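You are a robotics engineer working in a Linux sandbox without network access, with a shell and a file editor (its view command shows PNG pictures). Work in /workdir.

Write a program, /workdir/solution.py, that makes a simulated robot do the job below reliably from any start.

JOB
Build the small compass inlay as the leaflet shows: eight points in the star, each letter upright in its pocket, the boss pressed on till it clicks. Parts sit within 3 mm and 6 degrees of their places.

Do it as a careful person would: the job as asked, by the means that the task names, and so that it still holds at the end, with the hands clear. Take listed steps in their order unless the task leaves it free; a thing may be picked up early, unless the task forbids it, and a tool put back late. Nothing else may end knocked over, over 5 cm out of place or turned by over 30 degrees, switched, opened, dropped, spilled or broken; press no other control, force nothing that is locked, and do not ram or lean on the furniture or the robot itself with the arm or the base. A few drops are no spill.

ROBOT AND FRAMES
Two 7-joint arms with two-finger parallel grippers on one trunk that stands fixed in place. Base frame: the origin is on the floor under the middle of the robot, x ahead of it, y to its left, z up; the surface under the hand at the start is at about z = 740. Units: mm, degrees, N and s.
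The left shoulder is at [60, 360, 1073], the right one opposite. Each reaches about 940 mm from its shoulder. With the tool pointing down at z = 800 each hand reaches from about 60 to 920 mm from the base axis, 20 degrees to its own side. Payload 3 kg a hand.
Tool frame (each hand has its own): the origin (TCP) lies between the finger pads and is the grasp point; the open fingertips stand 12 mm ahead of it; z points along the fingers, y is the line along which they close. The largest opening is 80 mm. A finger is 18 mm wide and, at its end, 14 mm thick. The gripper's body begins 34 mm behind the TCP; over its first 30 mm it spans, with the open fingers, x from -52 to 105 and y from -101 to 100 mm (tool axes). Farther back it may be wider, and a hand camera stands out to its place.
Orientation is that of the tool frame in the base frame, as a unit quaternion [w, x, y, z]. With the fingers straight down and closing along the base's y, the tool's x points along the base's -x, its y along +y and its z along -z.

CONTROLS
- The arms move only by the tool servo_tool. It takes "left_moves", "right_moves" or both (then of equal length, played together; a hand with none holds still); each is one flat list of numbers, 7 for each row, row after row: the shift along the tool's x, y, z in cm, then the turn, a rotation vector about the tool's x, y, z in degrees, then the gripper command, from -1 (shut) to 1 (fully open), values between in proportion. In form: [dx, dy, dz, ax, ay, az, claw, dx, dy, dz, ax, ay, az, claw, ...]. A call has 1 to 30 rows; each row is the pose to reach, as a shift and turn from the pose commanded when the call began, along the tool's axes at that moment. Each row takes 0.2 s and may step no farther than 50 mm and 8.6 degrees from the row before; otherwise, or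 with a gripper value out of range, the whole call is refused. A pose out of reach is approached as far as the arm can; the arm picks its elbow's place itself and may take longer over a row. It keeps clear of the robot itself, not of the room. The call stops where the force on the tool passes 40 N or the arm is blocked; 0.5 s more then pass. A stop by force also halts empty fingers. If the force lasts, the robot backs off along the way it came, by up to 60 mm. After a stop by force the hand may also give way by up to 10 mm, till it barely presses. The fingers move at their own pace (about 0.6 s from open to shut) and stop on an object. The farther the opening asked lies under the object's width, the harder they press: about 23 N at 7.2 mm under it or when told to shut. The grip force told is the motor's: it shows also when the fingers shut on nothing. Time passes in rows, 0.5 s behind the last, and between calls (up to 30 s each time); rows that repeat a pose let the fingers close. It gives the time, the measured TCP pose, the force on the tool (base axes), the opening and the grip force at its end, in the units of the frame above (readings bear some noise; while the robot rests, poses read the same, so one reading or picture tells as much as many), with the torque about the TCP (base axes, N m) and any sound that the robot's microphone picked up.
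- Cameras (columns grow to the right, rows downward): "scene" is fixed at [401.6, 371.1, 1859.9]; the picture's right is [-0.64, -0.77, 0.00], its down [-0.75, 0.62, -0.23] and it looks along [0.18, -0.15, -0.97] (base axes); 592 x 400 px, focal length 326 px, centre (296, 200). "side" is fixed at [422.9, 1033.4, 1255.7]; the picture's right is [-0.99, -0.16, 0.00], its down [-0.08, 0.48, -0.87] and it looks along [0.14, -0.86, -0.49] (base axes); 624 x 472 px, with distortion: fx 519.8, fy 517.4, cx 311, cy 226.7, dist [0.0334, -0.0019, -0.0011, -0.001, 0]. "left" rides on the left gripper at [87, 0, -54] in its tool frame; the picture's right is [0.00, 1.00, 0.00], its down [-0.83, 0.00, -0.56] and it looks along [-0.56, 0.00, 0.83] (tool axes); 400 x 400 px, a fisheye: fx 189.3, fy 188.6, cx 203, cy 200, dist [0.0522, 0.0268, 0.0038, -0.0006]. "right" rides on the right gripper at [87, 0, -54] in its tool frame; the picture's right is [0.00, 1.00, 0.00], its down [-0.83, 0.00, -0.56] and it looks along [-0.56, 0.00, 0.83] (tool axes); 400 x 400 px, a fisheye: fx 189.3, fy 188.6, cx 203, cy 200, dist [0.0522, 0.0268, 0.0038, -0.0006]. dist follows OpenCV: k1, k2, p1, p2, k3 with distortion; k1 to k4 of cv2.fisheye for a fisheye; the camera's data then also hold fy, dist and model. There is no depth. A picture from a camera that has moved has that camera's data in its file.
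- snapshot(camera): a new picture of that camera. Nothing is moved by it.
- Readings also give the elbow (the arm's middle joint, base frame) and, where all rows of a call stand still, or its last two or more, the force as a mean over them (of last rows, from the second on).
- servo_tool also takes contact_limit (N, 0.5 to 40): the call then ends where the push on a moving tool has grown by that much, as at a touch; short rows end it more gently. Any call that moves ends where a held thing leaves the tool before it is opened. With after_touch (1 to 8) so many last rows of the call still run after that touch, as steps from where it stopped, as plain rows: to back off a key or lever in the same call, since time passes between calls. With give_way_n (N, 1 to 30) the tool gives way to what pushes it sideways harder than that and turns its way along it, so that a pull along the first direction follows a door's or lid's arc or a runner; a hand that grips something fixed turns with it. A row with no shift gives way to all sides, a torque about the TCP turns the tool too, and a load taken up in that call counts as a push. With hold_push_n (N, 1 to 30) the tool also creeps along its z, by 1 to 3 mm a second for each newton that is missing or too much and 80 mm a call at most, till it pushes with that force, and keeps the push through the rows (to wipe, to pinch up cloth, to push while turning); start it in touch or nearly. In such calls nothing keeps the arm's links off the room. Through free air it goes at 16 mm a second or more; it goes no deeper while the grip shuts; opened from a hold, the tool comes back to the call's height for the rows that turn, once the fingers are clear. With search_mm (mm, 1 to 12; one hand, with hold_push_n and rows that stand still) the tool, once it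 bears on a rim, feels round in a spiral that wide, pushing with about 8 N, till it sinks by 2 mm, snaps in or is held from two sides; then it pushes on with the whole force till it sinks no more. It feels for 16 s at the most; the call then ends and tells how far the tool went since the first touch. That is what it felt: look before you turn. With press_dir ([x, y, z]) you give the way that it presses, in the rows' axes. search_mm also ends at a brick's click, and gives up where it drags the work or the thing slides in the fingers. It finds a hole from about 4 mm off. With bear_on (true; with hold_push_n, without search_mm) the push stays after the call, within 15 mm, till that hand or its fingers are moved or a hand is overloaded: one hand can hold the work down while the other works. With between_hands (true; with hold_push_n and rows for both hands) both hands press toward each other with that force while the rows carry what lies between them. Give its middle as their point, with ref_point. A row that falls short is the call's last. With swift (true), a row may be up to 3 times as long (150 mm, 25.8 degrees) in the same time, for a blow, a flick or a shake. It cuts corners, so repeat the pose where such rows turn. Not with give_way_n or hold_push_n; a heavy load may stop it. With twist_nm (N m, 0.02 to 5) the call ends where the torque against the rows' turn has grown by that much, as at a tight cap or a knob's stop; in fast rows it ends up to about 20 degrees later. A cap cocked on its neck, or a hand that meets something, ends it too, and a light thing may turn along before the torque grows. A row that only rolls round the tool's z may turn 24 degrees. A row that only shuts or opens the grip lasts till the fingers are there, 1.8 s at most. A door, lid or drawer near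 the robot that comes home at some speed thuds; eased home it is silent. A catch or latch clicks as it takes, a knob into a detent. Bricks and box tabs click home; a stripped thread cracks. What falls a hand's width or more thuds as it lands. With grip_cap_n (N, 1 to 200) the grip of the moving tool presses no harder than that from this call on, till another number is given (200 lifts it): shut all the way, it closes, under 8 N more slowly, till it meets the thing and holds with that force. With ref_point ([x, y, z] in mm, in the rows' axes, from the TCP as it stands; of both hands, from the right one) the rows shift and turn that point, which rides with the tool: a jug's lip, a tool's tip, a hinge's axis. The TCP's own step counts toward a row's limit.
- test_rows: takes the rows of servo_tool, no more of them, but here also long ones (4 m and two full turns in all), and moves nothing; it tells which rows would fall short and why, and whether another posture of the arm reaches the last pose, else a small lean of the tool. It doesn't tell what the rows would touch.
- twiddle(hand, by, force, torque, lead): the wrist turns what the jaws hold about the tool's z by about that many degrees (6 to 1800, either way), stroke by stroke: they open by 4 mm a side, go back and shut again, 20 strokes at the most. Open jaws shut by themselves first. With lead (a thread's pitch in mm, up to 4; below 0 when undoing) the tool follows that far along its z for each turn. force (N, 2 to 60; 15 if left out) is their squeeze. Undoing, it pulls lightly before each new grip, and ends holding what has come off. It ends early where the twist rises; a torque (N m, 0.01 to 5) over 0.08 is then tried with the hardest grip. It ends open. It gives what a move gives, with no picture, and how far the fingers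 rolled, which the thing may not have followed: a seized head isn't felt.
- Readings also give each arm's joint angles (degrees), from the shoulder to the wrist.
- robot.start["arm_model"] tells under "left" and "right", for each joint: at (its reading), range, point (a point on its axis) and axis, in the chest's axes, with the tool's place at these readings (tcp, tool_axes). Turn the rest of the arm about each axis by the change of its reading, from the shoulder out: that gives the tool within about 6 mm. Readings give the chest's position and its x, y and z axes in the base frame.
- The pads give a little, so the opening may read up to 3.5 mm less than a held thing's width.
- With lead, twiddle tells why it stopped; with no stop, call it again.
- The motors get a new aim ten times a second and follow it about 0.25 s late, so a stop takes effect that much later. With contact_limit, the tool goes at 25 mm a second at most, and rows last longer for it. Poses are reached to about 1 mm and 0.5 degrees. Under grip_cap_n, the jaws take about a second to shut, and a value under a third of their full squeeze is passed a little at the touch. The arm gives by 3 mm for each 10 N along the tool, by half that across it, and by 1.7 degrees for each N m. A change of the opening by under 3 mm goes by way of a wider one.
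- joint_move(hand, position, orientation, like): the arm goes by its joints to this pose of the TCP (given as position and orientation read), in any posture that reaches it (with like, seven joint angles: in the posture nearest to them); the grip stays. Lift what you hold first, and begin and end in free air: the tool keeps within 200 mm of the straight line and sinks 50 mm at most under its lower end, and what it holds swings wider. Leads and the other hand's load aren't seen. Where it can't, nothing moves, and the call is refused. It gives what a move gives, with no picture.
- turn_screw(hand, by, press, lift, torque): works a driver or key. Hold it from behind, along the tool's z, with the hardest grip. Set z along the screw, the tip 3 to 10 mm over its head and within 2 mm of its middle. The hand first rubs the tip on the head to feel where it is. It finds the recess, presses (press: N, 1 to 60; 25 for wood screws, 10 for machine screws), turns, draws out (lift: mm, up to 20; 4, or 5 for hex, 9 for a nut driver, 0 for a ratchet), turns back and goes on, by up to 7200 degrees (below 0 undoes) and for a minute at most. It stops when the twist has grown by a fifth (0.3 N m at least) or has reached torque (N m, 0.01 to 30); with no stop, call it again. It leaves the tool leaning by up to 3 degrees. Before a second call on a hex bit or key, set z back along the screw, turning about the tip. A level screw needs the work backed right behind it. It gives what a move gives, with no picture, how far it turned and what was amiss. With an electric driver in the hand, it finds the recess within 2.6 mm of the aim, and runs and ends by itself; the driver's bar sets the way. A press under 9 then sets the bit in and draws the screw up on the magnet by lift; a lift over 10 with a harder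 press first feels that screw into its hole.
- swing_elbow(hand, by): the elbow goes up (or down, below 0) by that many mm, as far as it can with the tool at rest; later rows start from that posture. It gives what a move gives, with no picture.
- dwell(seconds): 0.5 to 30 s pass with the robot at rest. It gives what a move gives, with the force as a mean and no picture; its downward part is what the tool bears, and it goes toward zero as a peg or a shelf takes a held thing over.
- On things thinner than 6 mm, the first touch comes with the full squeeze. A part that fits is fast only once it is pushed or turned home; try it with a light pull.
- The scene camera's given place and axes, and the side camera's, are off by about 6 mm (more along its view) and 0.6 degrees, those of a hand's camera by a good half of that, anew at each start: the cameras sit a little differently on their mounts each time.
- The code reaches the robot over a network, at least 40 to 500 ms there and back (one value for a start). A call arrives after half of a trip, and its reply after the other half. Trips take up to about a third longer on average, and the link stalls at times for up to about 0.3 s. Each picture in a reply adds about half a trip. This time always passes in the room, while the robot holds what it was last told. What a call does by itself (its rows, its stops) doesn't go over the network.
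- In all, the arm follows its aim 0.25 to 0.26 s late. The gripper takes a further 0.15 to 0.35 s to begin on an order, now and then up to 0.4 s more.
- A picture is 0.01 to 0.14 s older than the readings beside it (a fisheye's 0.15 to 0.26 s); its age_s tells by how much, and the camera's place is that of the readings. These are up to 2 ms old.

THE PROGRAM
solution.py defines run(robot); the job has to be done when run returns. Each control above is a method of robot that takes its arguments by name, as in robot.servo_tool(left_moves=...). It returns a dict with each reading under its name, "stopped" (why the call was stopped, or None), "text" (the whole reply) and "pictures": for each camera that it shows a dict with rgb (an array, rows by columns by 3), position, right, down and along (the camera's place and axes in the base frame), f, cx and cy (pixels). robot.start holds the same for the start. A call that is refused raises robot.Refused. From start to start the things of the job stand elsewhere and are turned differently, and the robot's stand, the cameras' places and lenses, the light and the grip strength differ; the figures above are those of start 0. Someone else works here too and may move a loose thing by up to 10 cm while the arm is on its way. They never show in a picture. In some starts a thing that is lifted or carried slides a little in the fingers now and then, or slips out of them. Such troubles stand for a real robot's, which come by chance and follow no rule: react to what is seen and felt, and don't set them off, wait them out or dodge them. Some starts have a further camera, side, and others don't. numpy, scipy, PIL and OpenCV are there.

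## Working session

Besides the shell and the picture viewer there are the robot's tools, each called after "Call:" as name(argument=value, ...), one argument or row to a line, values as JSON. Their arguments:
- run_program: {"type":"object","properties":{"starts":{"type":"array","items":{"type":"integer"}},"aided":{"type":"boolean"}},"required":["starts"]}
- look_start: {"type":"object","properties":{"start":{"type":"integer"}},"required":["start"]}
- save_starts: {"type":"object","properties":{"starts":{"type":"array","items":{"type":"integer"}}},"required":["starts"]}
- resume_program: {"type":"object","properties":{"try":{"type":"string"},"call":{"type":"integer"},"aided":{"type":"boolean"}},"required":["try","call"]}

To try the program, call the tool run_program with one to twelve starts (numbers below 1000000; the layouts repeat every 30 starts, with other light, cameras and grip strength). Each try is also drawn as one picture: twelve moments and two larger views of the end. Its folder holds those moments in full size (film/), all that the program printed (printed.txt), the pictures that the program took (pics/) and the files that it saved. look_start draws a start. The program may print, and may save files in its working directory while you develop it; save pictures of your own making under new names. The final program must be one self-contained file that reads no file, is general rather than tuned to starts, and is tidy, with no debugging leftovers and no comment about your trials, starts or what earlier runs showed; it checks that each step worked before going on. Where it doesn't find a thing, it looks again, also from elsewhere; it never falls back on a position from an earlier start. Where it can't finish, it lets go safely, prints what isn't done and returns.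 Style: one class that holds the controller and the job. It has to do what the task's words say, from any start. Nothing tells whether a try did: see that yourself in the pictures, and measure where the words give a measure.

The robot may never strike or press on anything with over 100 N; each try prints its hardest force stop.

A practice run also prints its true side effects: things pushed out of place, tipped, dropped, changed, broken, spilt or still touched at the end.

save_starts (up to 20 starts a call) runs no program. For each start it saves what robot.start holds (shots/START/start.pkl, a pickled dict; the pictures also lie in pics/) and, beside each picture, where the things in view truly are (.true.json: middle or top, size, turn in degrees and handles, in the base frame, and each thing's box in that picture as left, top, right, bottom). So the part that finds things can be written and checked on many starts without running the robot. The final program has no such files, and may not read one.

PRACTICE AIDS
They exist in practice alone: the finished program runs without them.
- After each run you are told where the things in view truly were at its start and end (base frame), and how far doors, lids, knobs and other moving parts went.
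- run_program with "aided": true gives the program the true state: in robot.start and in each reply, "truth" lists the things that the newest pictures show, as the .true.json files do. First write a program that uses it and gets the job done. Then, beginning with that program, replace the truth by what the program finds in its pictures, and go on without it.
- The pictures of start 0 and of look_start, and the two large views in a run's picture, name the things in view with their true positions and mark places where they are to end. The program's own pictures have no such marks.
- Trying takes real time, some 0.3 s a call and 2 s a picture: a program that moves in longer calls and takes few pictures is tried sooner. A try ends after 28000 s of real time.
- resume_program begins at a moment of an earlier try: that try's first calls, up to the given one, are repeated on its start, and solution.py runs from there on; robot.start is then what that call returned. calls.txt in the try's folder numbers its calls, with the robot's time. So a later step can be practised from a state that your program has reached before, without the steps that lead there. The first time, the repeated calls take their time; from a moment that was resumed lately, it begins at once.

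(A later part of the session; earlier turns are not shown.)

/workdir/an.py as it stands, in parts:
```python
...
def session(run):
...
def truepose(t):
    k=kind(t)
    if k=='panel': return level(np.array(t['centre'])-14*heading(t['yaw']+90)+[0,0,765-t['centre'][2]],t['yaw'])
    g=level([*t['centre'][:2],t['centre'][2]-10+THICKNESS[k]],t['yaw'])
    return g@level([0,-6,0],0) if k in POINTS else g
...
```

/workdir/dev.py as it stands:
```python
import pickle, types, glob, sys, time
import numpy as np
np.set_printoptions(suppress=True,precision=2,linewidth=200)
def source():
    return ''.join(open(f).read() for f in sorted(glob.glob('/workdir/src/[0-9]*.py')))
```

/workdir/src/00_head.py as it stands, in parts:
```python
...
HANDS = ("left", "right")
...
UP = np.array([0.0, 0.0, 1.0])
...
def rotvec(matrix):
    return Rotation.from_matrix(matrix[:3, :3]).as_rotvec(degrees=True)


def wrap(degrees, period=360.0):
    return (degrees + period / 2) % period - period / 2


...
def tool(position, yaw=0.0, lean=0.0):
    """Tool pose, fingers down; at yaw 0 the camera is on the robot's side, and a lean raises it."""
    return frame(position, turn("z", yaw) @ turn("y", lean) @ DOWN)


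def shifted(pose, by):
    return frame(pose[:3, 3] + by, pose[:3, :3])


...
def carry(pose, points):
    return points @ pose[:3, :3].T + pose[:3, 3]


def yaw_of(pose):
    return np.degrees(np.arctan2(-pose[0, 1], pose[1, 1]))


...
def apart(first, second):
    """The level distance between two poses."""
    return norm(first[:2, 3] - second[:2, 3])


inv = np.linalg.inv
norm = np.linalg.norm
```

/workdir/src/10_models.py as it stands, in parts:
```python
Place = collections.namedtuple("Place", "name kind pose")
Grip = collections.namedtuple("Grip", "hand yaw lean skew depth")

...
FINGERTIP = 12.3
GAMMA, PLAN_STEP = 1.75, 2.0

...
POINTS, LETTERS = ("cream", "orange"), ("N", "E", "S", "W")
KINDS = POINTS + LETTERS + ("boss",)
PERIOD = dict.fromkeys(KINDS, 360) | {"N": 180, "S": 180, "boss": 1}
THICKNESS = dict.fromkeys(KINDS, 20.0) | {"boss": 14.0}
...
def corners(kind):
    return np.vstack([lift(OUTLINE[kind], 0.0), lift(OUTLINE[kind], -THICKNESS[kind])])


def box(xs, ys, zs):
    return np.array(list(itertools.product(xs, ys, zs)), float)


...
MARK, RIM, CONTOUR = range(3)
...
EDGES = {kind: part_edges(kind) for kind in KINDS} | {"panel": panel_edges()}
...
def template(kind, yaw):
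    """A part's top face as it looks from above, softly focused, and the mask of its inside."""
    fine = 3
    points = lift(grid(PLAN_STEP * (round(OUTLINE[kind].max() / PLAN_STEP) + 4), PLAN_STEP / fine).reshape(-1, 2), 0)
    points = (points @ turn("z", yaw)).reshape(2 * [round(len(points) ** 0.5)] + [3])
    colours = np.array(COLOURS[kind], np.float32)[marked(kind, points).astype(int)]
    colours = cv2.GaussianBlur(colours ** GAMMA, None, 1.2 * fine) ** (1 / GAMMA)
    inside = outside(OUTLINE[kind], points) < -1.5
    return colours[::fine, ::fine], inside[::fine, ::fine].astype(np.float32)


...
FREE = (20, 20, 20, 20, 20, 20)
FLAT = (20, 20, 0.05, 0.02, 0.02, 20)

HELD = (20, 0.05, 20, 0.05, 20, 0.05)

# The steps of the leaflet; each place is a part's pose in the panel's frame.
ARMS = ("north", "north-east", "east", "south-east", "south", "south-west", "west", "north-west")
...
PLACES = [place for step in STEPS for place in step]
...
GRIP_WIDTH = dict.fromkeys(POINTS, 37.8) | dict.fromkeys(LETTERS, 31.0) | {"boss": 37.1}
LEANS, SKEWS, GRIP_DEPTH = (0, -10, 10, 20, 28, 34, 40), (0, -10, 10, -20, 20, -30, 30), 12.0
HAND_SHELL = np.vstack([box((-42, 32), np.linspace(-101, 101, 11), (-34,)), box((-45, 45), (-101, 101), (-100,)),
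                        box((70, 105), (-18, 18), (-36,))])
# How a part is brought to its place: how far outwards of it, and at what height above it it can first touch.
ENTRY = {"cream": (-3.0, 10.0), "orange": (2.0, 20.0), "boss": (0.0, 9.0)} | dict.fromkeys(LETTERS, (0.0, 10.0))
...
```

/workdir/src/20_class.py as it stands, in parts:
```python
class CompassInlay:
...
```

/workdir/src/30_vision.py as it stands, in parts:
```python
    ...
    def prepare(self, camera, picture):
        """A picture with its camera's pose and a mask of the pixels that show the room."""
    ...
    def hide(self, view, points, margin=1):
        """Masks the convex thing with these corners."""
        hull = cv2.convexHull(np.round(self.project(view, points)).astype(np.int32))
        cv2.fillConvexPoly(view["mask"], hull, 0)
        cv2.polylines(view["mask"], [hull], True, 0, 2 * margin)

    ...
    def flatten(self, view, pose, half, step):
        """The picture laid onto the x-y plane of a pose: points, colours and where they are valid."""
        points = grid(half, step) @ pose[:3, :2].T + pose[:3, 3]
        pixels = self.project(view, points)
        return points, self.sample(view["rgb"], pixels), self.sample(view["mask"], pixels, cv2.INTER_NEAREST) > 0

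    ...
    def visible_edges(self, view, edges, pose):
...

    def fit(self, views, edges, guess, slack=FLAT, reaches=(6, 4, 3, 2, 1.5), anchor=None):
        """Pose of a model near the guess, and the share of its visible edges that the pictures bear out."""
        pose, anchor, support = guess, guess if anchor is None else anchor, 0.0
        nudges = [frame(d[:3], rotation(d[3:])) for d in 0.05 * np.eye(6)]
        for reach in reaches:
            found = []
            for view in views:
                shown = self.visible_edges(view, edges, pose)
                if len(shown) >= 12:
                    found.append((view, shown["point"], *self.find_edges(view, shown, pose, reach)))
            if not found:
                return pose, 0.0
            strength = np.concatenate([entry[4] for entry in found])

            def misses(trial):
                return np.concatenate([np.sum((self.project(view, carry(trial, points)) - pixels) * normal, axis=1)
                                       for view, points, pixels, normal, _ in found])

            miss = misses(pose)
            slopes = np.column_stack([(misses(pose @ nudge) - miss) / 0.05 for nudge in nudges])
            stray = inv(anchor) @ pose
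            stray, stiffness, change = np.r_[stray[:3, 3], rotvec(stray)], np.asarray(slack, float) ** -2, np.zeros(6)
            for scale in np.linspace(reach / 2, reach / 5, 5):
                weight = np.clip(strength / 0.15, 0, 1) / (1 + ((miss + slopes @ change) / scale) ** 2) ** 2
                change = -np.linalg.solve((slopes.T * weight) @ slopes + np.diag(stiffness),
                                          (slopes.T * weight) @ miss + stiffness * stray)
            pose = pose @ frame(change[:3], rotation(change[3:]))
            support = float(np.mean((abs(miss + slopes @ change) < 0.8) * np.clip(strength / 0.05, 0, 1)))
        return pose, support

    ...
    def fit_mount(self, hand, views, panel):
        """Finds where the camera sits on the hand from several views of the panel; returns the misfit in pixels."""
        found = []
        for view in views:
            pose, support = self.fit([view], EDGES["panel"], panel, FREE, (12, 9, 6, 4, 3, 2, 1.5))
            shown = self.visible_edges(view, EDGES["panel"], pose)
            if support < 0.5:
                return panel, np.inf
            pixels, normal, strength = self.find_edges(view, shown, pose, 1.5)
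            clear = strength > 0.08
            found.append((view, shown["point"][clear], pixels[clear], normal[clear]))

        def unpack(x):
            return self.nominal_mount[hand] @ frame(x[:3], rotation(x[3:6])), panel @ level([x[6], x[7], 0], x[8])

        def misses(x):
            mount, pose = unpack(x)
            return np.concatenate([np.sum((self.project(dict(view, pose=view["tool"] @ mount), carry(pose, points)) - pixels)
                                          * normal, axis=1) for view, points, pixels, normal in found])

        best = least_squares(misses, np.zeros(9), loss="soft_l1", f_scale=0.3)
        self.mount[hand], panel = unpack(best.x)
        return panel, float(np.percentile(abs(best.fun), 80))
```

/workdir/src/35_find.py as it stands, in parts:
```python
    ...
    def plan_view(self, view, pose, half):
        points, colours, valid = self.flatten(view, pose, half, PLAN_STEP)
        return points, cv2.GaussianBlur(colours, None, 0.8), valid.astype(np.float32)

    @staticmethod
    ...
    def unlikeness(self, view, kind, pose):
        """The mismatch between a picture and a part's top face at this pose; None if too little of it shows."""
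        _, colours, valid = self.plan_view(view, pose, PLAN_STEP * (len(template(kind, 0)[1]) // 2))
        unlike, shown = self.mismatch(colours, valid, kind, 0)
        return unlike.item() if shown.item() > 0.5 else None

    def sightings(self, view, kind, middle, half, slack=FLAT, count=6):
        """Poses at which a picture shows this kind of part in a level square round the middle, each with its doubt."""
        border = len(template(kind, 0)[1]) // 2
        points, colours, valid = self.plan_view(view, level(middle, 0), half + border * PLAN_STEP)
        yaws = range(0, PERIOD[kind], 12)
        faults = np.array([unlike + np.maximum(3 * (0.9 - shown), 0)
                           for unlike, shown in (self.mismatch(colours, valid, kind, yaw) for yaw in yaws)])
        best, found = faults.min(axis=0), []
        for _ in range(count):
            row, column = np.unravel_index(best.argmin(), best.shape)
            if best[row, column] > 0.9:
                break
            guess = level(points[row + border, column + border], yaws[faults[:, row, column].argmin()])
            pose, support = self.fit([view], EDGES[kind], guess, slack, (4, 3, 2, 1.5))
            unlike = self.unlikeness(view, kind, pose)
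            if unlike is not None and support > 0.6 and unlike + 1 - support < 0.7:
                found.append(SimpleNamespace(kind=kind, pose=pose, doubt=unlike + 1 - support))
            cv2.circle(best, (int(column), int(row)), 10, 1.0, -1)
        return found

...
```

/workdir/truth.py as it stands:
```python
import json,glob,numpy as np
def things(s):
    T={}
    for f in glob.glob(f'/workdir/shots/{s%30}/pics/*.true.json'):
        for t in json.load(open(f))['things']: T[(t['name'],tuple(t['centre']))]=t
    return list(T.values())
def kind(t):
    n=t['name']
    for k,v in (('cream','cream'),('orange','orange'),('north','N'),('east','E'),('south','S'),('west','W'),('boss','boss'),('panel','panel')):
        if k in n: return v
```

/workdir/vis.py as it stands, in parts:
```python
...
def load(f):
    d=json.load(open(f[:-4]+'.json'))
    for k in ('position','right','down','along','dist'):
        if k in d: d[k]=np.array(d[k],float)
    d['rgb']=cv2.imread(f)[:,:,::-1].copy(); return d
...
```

```bash
cd /workdir && cp -r src src_old && python - <<'EOF'
import re
def sub(f,a,b):
    s=open(f).read(); assert a in s,(f,a); open(f,'w').write(s.replace(a,b))
m='src/10_models.py'
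sub(m,'"hand yaw lean skew depth")','"hand yaw lean depth")')
sub(m,'''FLAT = (20, 20, 0.05, 0.02, 0.02, 20)

HELD = (20, 0.05, 20, 0.05, 20, 0.05)
''','''FLAT = (20, 20, 0.05, 0.02, 0.02, 20)
HELD = (20, 0.3, 20, 0.05, 20, 0.3)
COARSE, FINE = (12, 9, 6, 4, 3, 2, 1.5), (4, 3, 2, 1.5)
''')
sub(m,'''LEANS, SKEWS, GRIP_DEPTH = (0, -10, 10, 20, 28, 34, 40), (0, -10, 10, -20, 20, -30, 30), 12.0''','''LEANS, GRIP_DEPTH, FINGER_ROOM = (0, -10, 10, 20, 28, 34, 40), 12.0, 7.0''')
s=open(m).read()
s=s[:s.index('# How a part is brought')]+'''# How a part enters its place: how far outwards of it, how far above it it can first touch, and how far it may drop.
ENTRY = {"cream": (-3.0, 10.0, 0.5), "orange": (2.0, 20.0, 6.5), "boss": (0.0, 9.0, -2.0)} | dict.fromkeys(LETTERS, (0.0, 10.0, 6.5))


def grip_pose(yaw, lean, depth):
    """Tool pose in a part's frame, with the fingers' lowest corner this deep under its top."""
    pose = tool([0, 0, 0], yaw, lean)
    pad = carry(pose, (FINGERTIP - 4) * UP)
    return shifted(pose, -np.r_[pad[:2], fingertips(pose, 0)[:, 2].min() + depth])


def fingertips(pose, opening):
    across = opening / 2 + np.array([0, 7, 14])
    return carry(pose, box((-9, 0, 9), np.r_[-across, across], (FINGERTIP,)))

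'''
open(m,'w').write(s)
v='src/30_vision.py'
sub(v,'''    def fit(self, views, edges, guess, slack=FLAT, reaches=(6, 4, 3, 2, 1.5), anchor=None):
        """Pose of a model near the guess, and the share of its visible edges that the pictures bear out."""
        pose, anchor, support = guess, guess if anchor is None else anchor, 0.0
''','''    def fit(self, views, edges, guess, slack, reaches, axes=np.eye(3)):
        """Pose of a model near the guess, and the share of its visible edges that the pictures bear out.

        The axes are the model's own, given in the frame in which the slack counts."""
        pose, support = guess, 0.0
        scaled = np.kron(np.eye(2), axes) / np.reshape(slack, (6, 1))
        stiffness = scaled.T @ scaled
''')
sub(v,'''            stray = inv(anchor) @ pose
            stray, stiffness, change = np.r_[stray[:3, 3], rotvec(stray)], np.asarray(slack, float) ** -2, np.zeros(6)
''','''            stray = inv(guess) @ pose
            stray, change = np.r_[stray[:3, 3], rotvec(stray)], np.zeros(6)
''')
sub(v,'''                change = -np.linalg.solve((slopes.T * weight) @ slopes + np.diag(stiffness),
                                          (slopes.T * weight) @ miss + stiffness * stray)
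''','''                change = -np.linalg.solve((slopes.T * weight) @ slopes + stiffness, (slopes.T * weight) @ miss + stiffness @ stray)
''')
sub(v,'FREE, (12, 9, 6, 4, 3, 2, 1.5))','FREE, COARSE)')
sub('src/35_find.py','slack, (4, 3, 2, 1.5))','slack, FINE)')
EOF
cat > t21.py <<'EOF'
from an import *
c,L,view=session('runs/010_start25')
print([(i,l[0]) for i,l in enumerate(L) if l[0] in('in','check')][:6])
names=[2,4,0,6,7,5,1,3,'N','W','E','S','boss']
def place(n): return [p for p in PLACES if p.name==(f'{ARMS[n]} point' if isinstance(n,int) else 'boss' if n=='boss' else 'letter '+n)][0]
k=0; seated=[]
def track(v,seated,extra=None):
    v=dict(v,mask=v['mask'].copy())
    for p in seated: c.hide(v,carry(c.panel@p.pose,corners(p.kind)),2)
    if extra is not None: c.hide(v,extra,2)
    P,sup=c.fit([v],EDGES['panel'],c.panel,FLAT,COARSE); d=inv(c.panel)@P
    return P,f'panel {d[:2,3]} {yaw_of(d):.1f} s{sup:.2f} n{len(c.visible_edges(v,EDGES["panel"],P))}'
for i,l in enumerate(L):
    if l[0] not in('in','check','over'): continue
    v=view(i); p=place(names[k])
    extra=carry(shifted(c.panel@p.pose,(5 if l[0]=='in' else 45)*UP),corners(p.kind)) if l[0]!='check' else None
    if l[0]=='check': seated.append(p); k+=1
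    P,txt=track(v,seated,extra)
    if l[0]!='in': c.panel=P
    if l[0]=='check':
        E=EDGES[p.kind]; E=E[E['sort']!=CONTOUR]
        for sl in (FLAT,FREE):
            Q,sup=c.fit([v],E,c.panel@p.pose,sl,COARSE[2:]); d=inv(c.panel@p.pose)@Q
            txt+=f' | {d[:3,3].round(1)} {rotvec(d).round(0)} s{sup:.2f} u{c.unlikeness(v,p.kind,Q):.2f}'
    if l[0]!='over' or k==12: print(i,l[0],p.kind,txt)
EOF
python t21.py
```

```text
[(13, 'in'), (14, 'check'), (20, 'in'), (21, 'check'), (27, 'in'), (28, 'check')]
13 in cream panel [-0.4   0.01] 0.0 s0.99 n432
14 check cream panel [-0.25  0.19] -0.0 s0.99 n635 | [-0.1  0.8 -0. ] [ 0. -0.  0.] s0.95 u0.10 | [-0.3  0.4 -0.4] [-0. -1.  0.] s0.92 u0.10
20 in cream panel [0.03 0.2 ] -0.1 s0.98 n307
21 check cream panel [-0.22 -0.04] -0.0 s0.98 n514 | [ 0.4 -0.4  0. ] [ 0. -0. -0.] s0.93 u0.06 | [ 0.9  1.  -2.1] [ 2. -3.  0.] s0.94 u0.06
27 in cream panel [-0.2  -0.07] 0.1 s0.94 n264
28 check cream panel [-0.2  -0.04] 0.0 s0.96 n477 | [ 0.6 -1.3  0. ] [ 0. -0. -0.] s0.95 u0.09 | [ 0.7 -0.9 -0.6] [ 0. -1.  0.] s0.95 u0.09
34 in cream panel [-0.24 -0.18] 0.0 s1.00 n422
35 check cream panel [ 0.04 -0.29] 0.0 s0.99 n586 | [-0.5  1.5 -0. ] [ 0.  0. -0.] s0.83 u0.07 | [-0.4  1.2 -0.2] [ 1. -1.  0.] s0.81 u0.07
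41 in orange panel [-0.03  0.11] -0.1 s0.99 n433
42 check orange panel [-0.13  0.  ] -0.0 s0.99 n582 | [ 0.3 -0.6 -0. ] [ 0. -0.  0.] s0.97 u0.28 | [0.6 0.3 1.2] [ 1. -3. -0.] s0.99 u0.29
48 in orange panel [0.1  0.05] 0.3 s0.98 n412
49 check orange panel [0.08 0.01] 0.0 s0.98 n558 | [-0.4  0.8 -0. ] [ 0. -0. -0.] s0.97 u0.24 | [1.5 3.3 6.6] [ 5. -8. -2.] s0.77 u0.22
55 in orange panel [-0.09 -0.34] 0.2 s0.92 n418
56 check orange panel [0.27 0.06] 0.0 s0.99 n566 | [-0.4  0.4 -0. ] [ 0. -0. -0.] s0.98 u0.10 | [0.4 1.7 2.9] [ 2. -4. -1.] s0.86 u0.10
62 in orange panel [-0.3   0.11] 0.1 s0.99 n411
63 check orange panel [-0.05 -0.07] -0.0 s0.99 n546 | [ 0.   0.2 -0. ] [0. 0. 0.] s0.85 u0.28 | [ 0.1 -0.7 -0.3] [-1. -6. -0.] s0.93 u0.29
69 in N panel [0.68 0.08] -0.6 s0.81 n275
70 check N panel [ 0.83 -0.04] -0.7 s0.84 n436 | [-0.2  0.1  0. ] [-0.  0. -1.] s0.85 u0.15 | [-0.2 -0.4  0.2] [ 3.  1. -2.] s0.85 u0.12
76 in W panel [ 0.07 -0.27] 0.1 s0.99 n158
77 check W panel [-0.07 -0.16] 0.1 s1.00 n278 | [ 0.4 -1.2 -0. ] [-0. -0.  0.] s1.00 u0.56 | [ 0.4 -0.2 -1.2] [ 0. -1.  0.] s1.00 u0.56
83 in E panel [0.14 0.06] -0.1 s1.00 n122
84 check E panel [-0.26 -0.21] 0.1 s1.00 n212 | [-0.6 -0.1 -0. ] [-0.  0. -0.] s0.81 u0.57 | [ 0.4 -0.1 -1.1] [-1.  0. -1.] s0.89 u0.51
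90 in S panel [-0.25 -0.63] -0.2 s1.00 n127
91 check S panel [-0.47 -0.82] -0.1 s1.00 n200 | [0.1 0.4 0. ] [-0.  0. -1.] s0.91 u0.28 | [0.2 1.  0.6] [-0.  0. -1.] s0.92 u0.29
96 over boss panel [ 0.1  -0.15] 0.3 s0.99 n291
97 in boss panel [-0.12 -0.12] -0.0 s0.99 n212
98 check boss panel [-0.09 -0.15] -0.0 s1.00 n336 | [-0.2  0.1  0. ] [-0.  0.  0.] s0.88 u0.23 | [0.2 0.3 0.5] [-1. -0. -0.] s0.90 u0.23
```

```bash
cd /workdir && python - <<'EOF'
def sub(f,a,b):
    s=open(f).read(); assert a in s,(f,a); open(f,'w').write(s.replace(a,b))
sub('src/35_find.py','''        points, colours, valid = self.flatten(view, pose, half, PLAN_STEP)
        return points, cv2.GaussianBlur(colours, None, 0.8), valid.astype(np.float32)
''','''        """The flattened picture, as softly focused as the templates are."""
        points, colours, valid = self.flatten(view, pose, half, PLAN_STEP)
        own_blur = min(norm((view["pose"] - pose)[:3, 3]) / view["f"] / PLAN_STEP, 0.9)
        colours = cv2.GaussianBlur(colours ** GAMMA, None, np.sqrt(SOFTNESS ** 2 - own_blur ** 2)) ** (1 / GAMMA)
        return points, colours, valid.astype(np.float32)
''')
sub('src/10_models.py','GAMMA, PLAN_STEP = 1.75, 2.0','GAMMA, PLAN_STEP, SOFTNESS = 1.75, 2.0, 1.2')
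sub('src/10_models.py','None, 1.2 * fine)','None, SOFTNESS * fine)')
EOF
python t21.py | grep check | sed 's/.*check \([a-zA-Z]*\).*| .* u\(.*\) | .*/\1 \2/' | tr '\n' ' '
cat > t12.py <<'EOF'
from an import *
from truth import things
cal=pickle.load(open('cal.pkl','rb')); R=[]
for s in map(int,sys.argv[1:]):
    st=pickle.load(open(f'shots/{s}/start.pkl','rb')); c=CompassInlay(types.SimpleNamespace(start=st))
    for h in HANDS: c.mount[h]=cal[s,h]
    L=pickle.load(open(f'runs/007_start{s}/log.pkl','rb')); T=[t for t in things(s) if kind(t) in KINDS]; t0=time.time()
    pan=truepose([t for t in things(s) if kind(t)=='panel'][0])
    for i,l in enumerate(L):
        if l[0]!='survey': continue
        c.reading=l[3]; v=c.prepare(l[1],l[2])
        for k in KINDS:
            for p in c.sightings(v,k,[*v['tool'][:2,3],740+THICKNESS[k]],300):
                P=p.pose; j=min(range(len(T)),key=lambda j:apart(truepose(T[j]),P)); g=truepose(T[j]); d=apart(g,P)
                ok=d<12 and kind(T[j])==k and abs(wrap(yaw_of(P)-yaw_of(g),PERIOD[k]))<10
                if apart(P,pan)>172: R.append((s,i,k,ok,j,p.doubt,c.unlikeness(v,k,P),d,kind(T[j]),P[:2,3]))
for k in KINDS:
    best={}
    for r in R:
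        if r[2]==k and r[3]: best[r[0],r[4]]=min(best.get((r[0],r[4]),(9,)),(r[5],r[6]))
    B=np.array(list(best.values())); print(k,len(B),'true best: median',np.median(B,0),'worst',B[B[:,0].argmax()])
    for r in sorted([r for r in R if r[2]==k and not r[3]],key=lambda r:r[5])[:3]: print('    false',r[0],r[1],np.array(r[5:8]),r[8],r[9].round())
EOF
echo; python t12.py 0 1 3 7 11 19 23 26
```

```text
[(13, 'in'), (14, 'check'), (20, 'in'), (21, 'check'), (27, 'in'), (28, 'check')] cream 0.05 cream 0.04 cream 0.05 cream 0.05 orange 0.33 orange 0.20 orange 0.10 orange 0.24 N 0.09 W 0.36 E 0.36 S 0.18 boss 0.22 
cream 32 true best: median [0.11 0.03] worst [0.2  0.02]
    false 1 15 [  0.32   0.02 362.53] cream [1105.  -46.]
    false 23 15 [  0.33   0.02 293.54] W [1065.  -97.]
    false 23 2 [  0.36   0.03 321.4 ] cream [1100.  110.]
orange 32 true best: median [0.1  0.07] worst [0.24 0.1 ]
N 8 true best: median [0.05 0.05] worst [0.08 0.08]
E 8 true best: median [0.19 0.14] worst [0.33 0.17]
S 8 true best: median [0.1  0.04] worst [0.22 0.09]
    false 1 0 [0.46 0.32 1.1 ] E [518. 482.]
    false 26 1 [0.55 0.35 1.02] E [594. 305.]
    false 0 1 [0.56 0.34 1.66] E [721. 450.]
W 8 true best: median [0.17 0.12] worst [0.4  0.33]
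boss 8 true best: median [0.4  0.38] worst [0.51 0.32]
```

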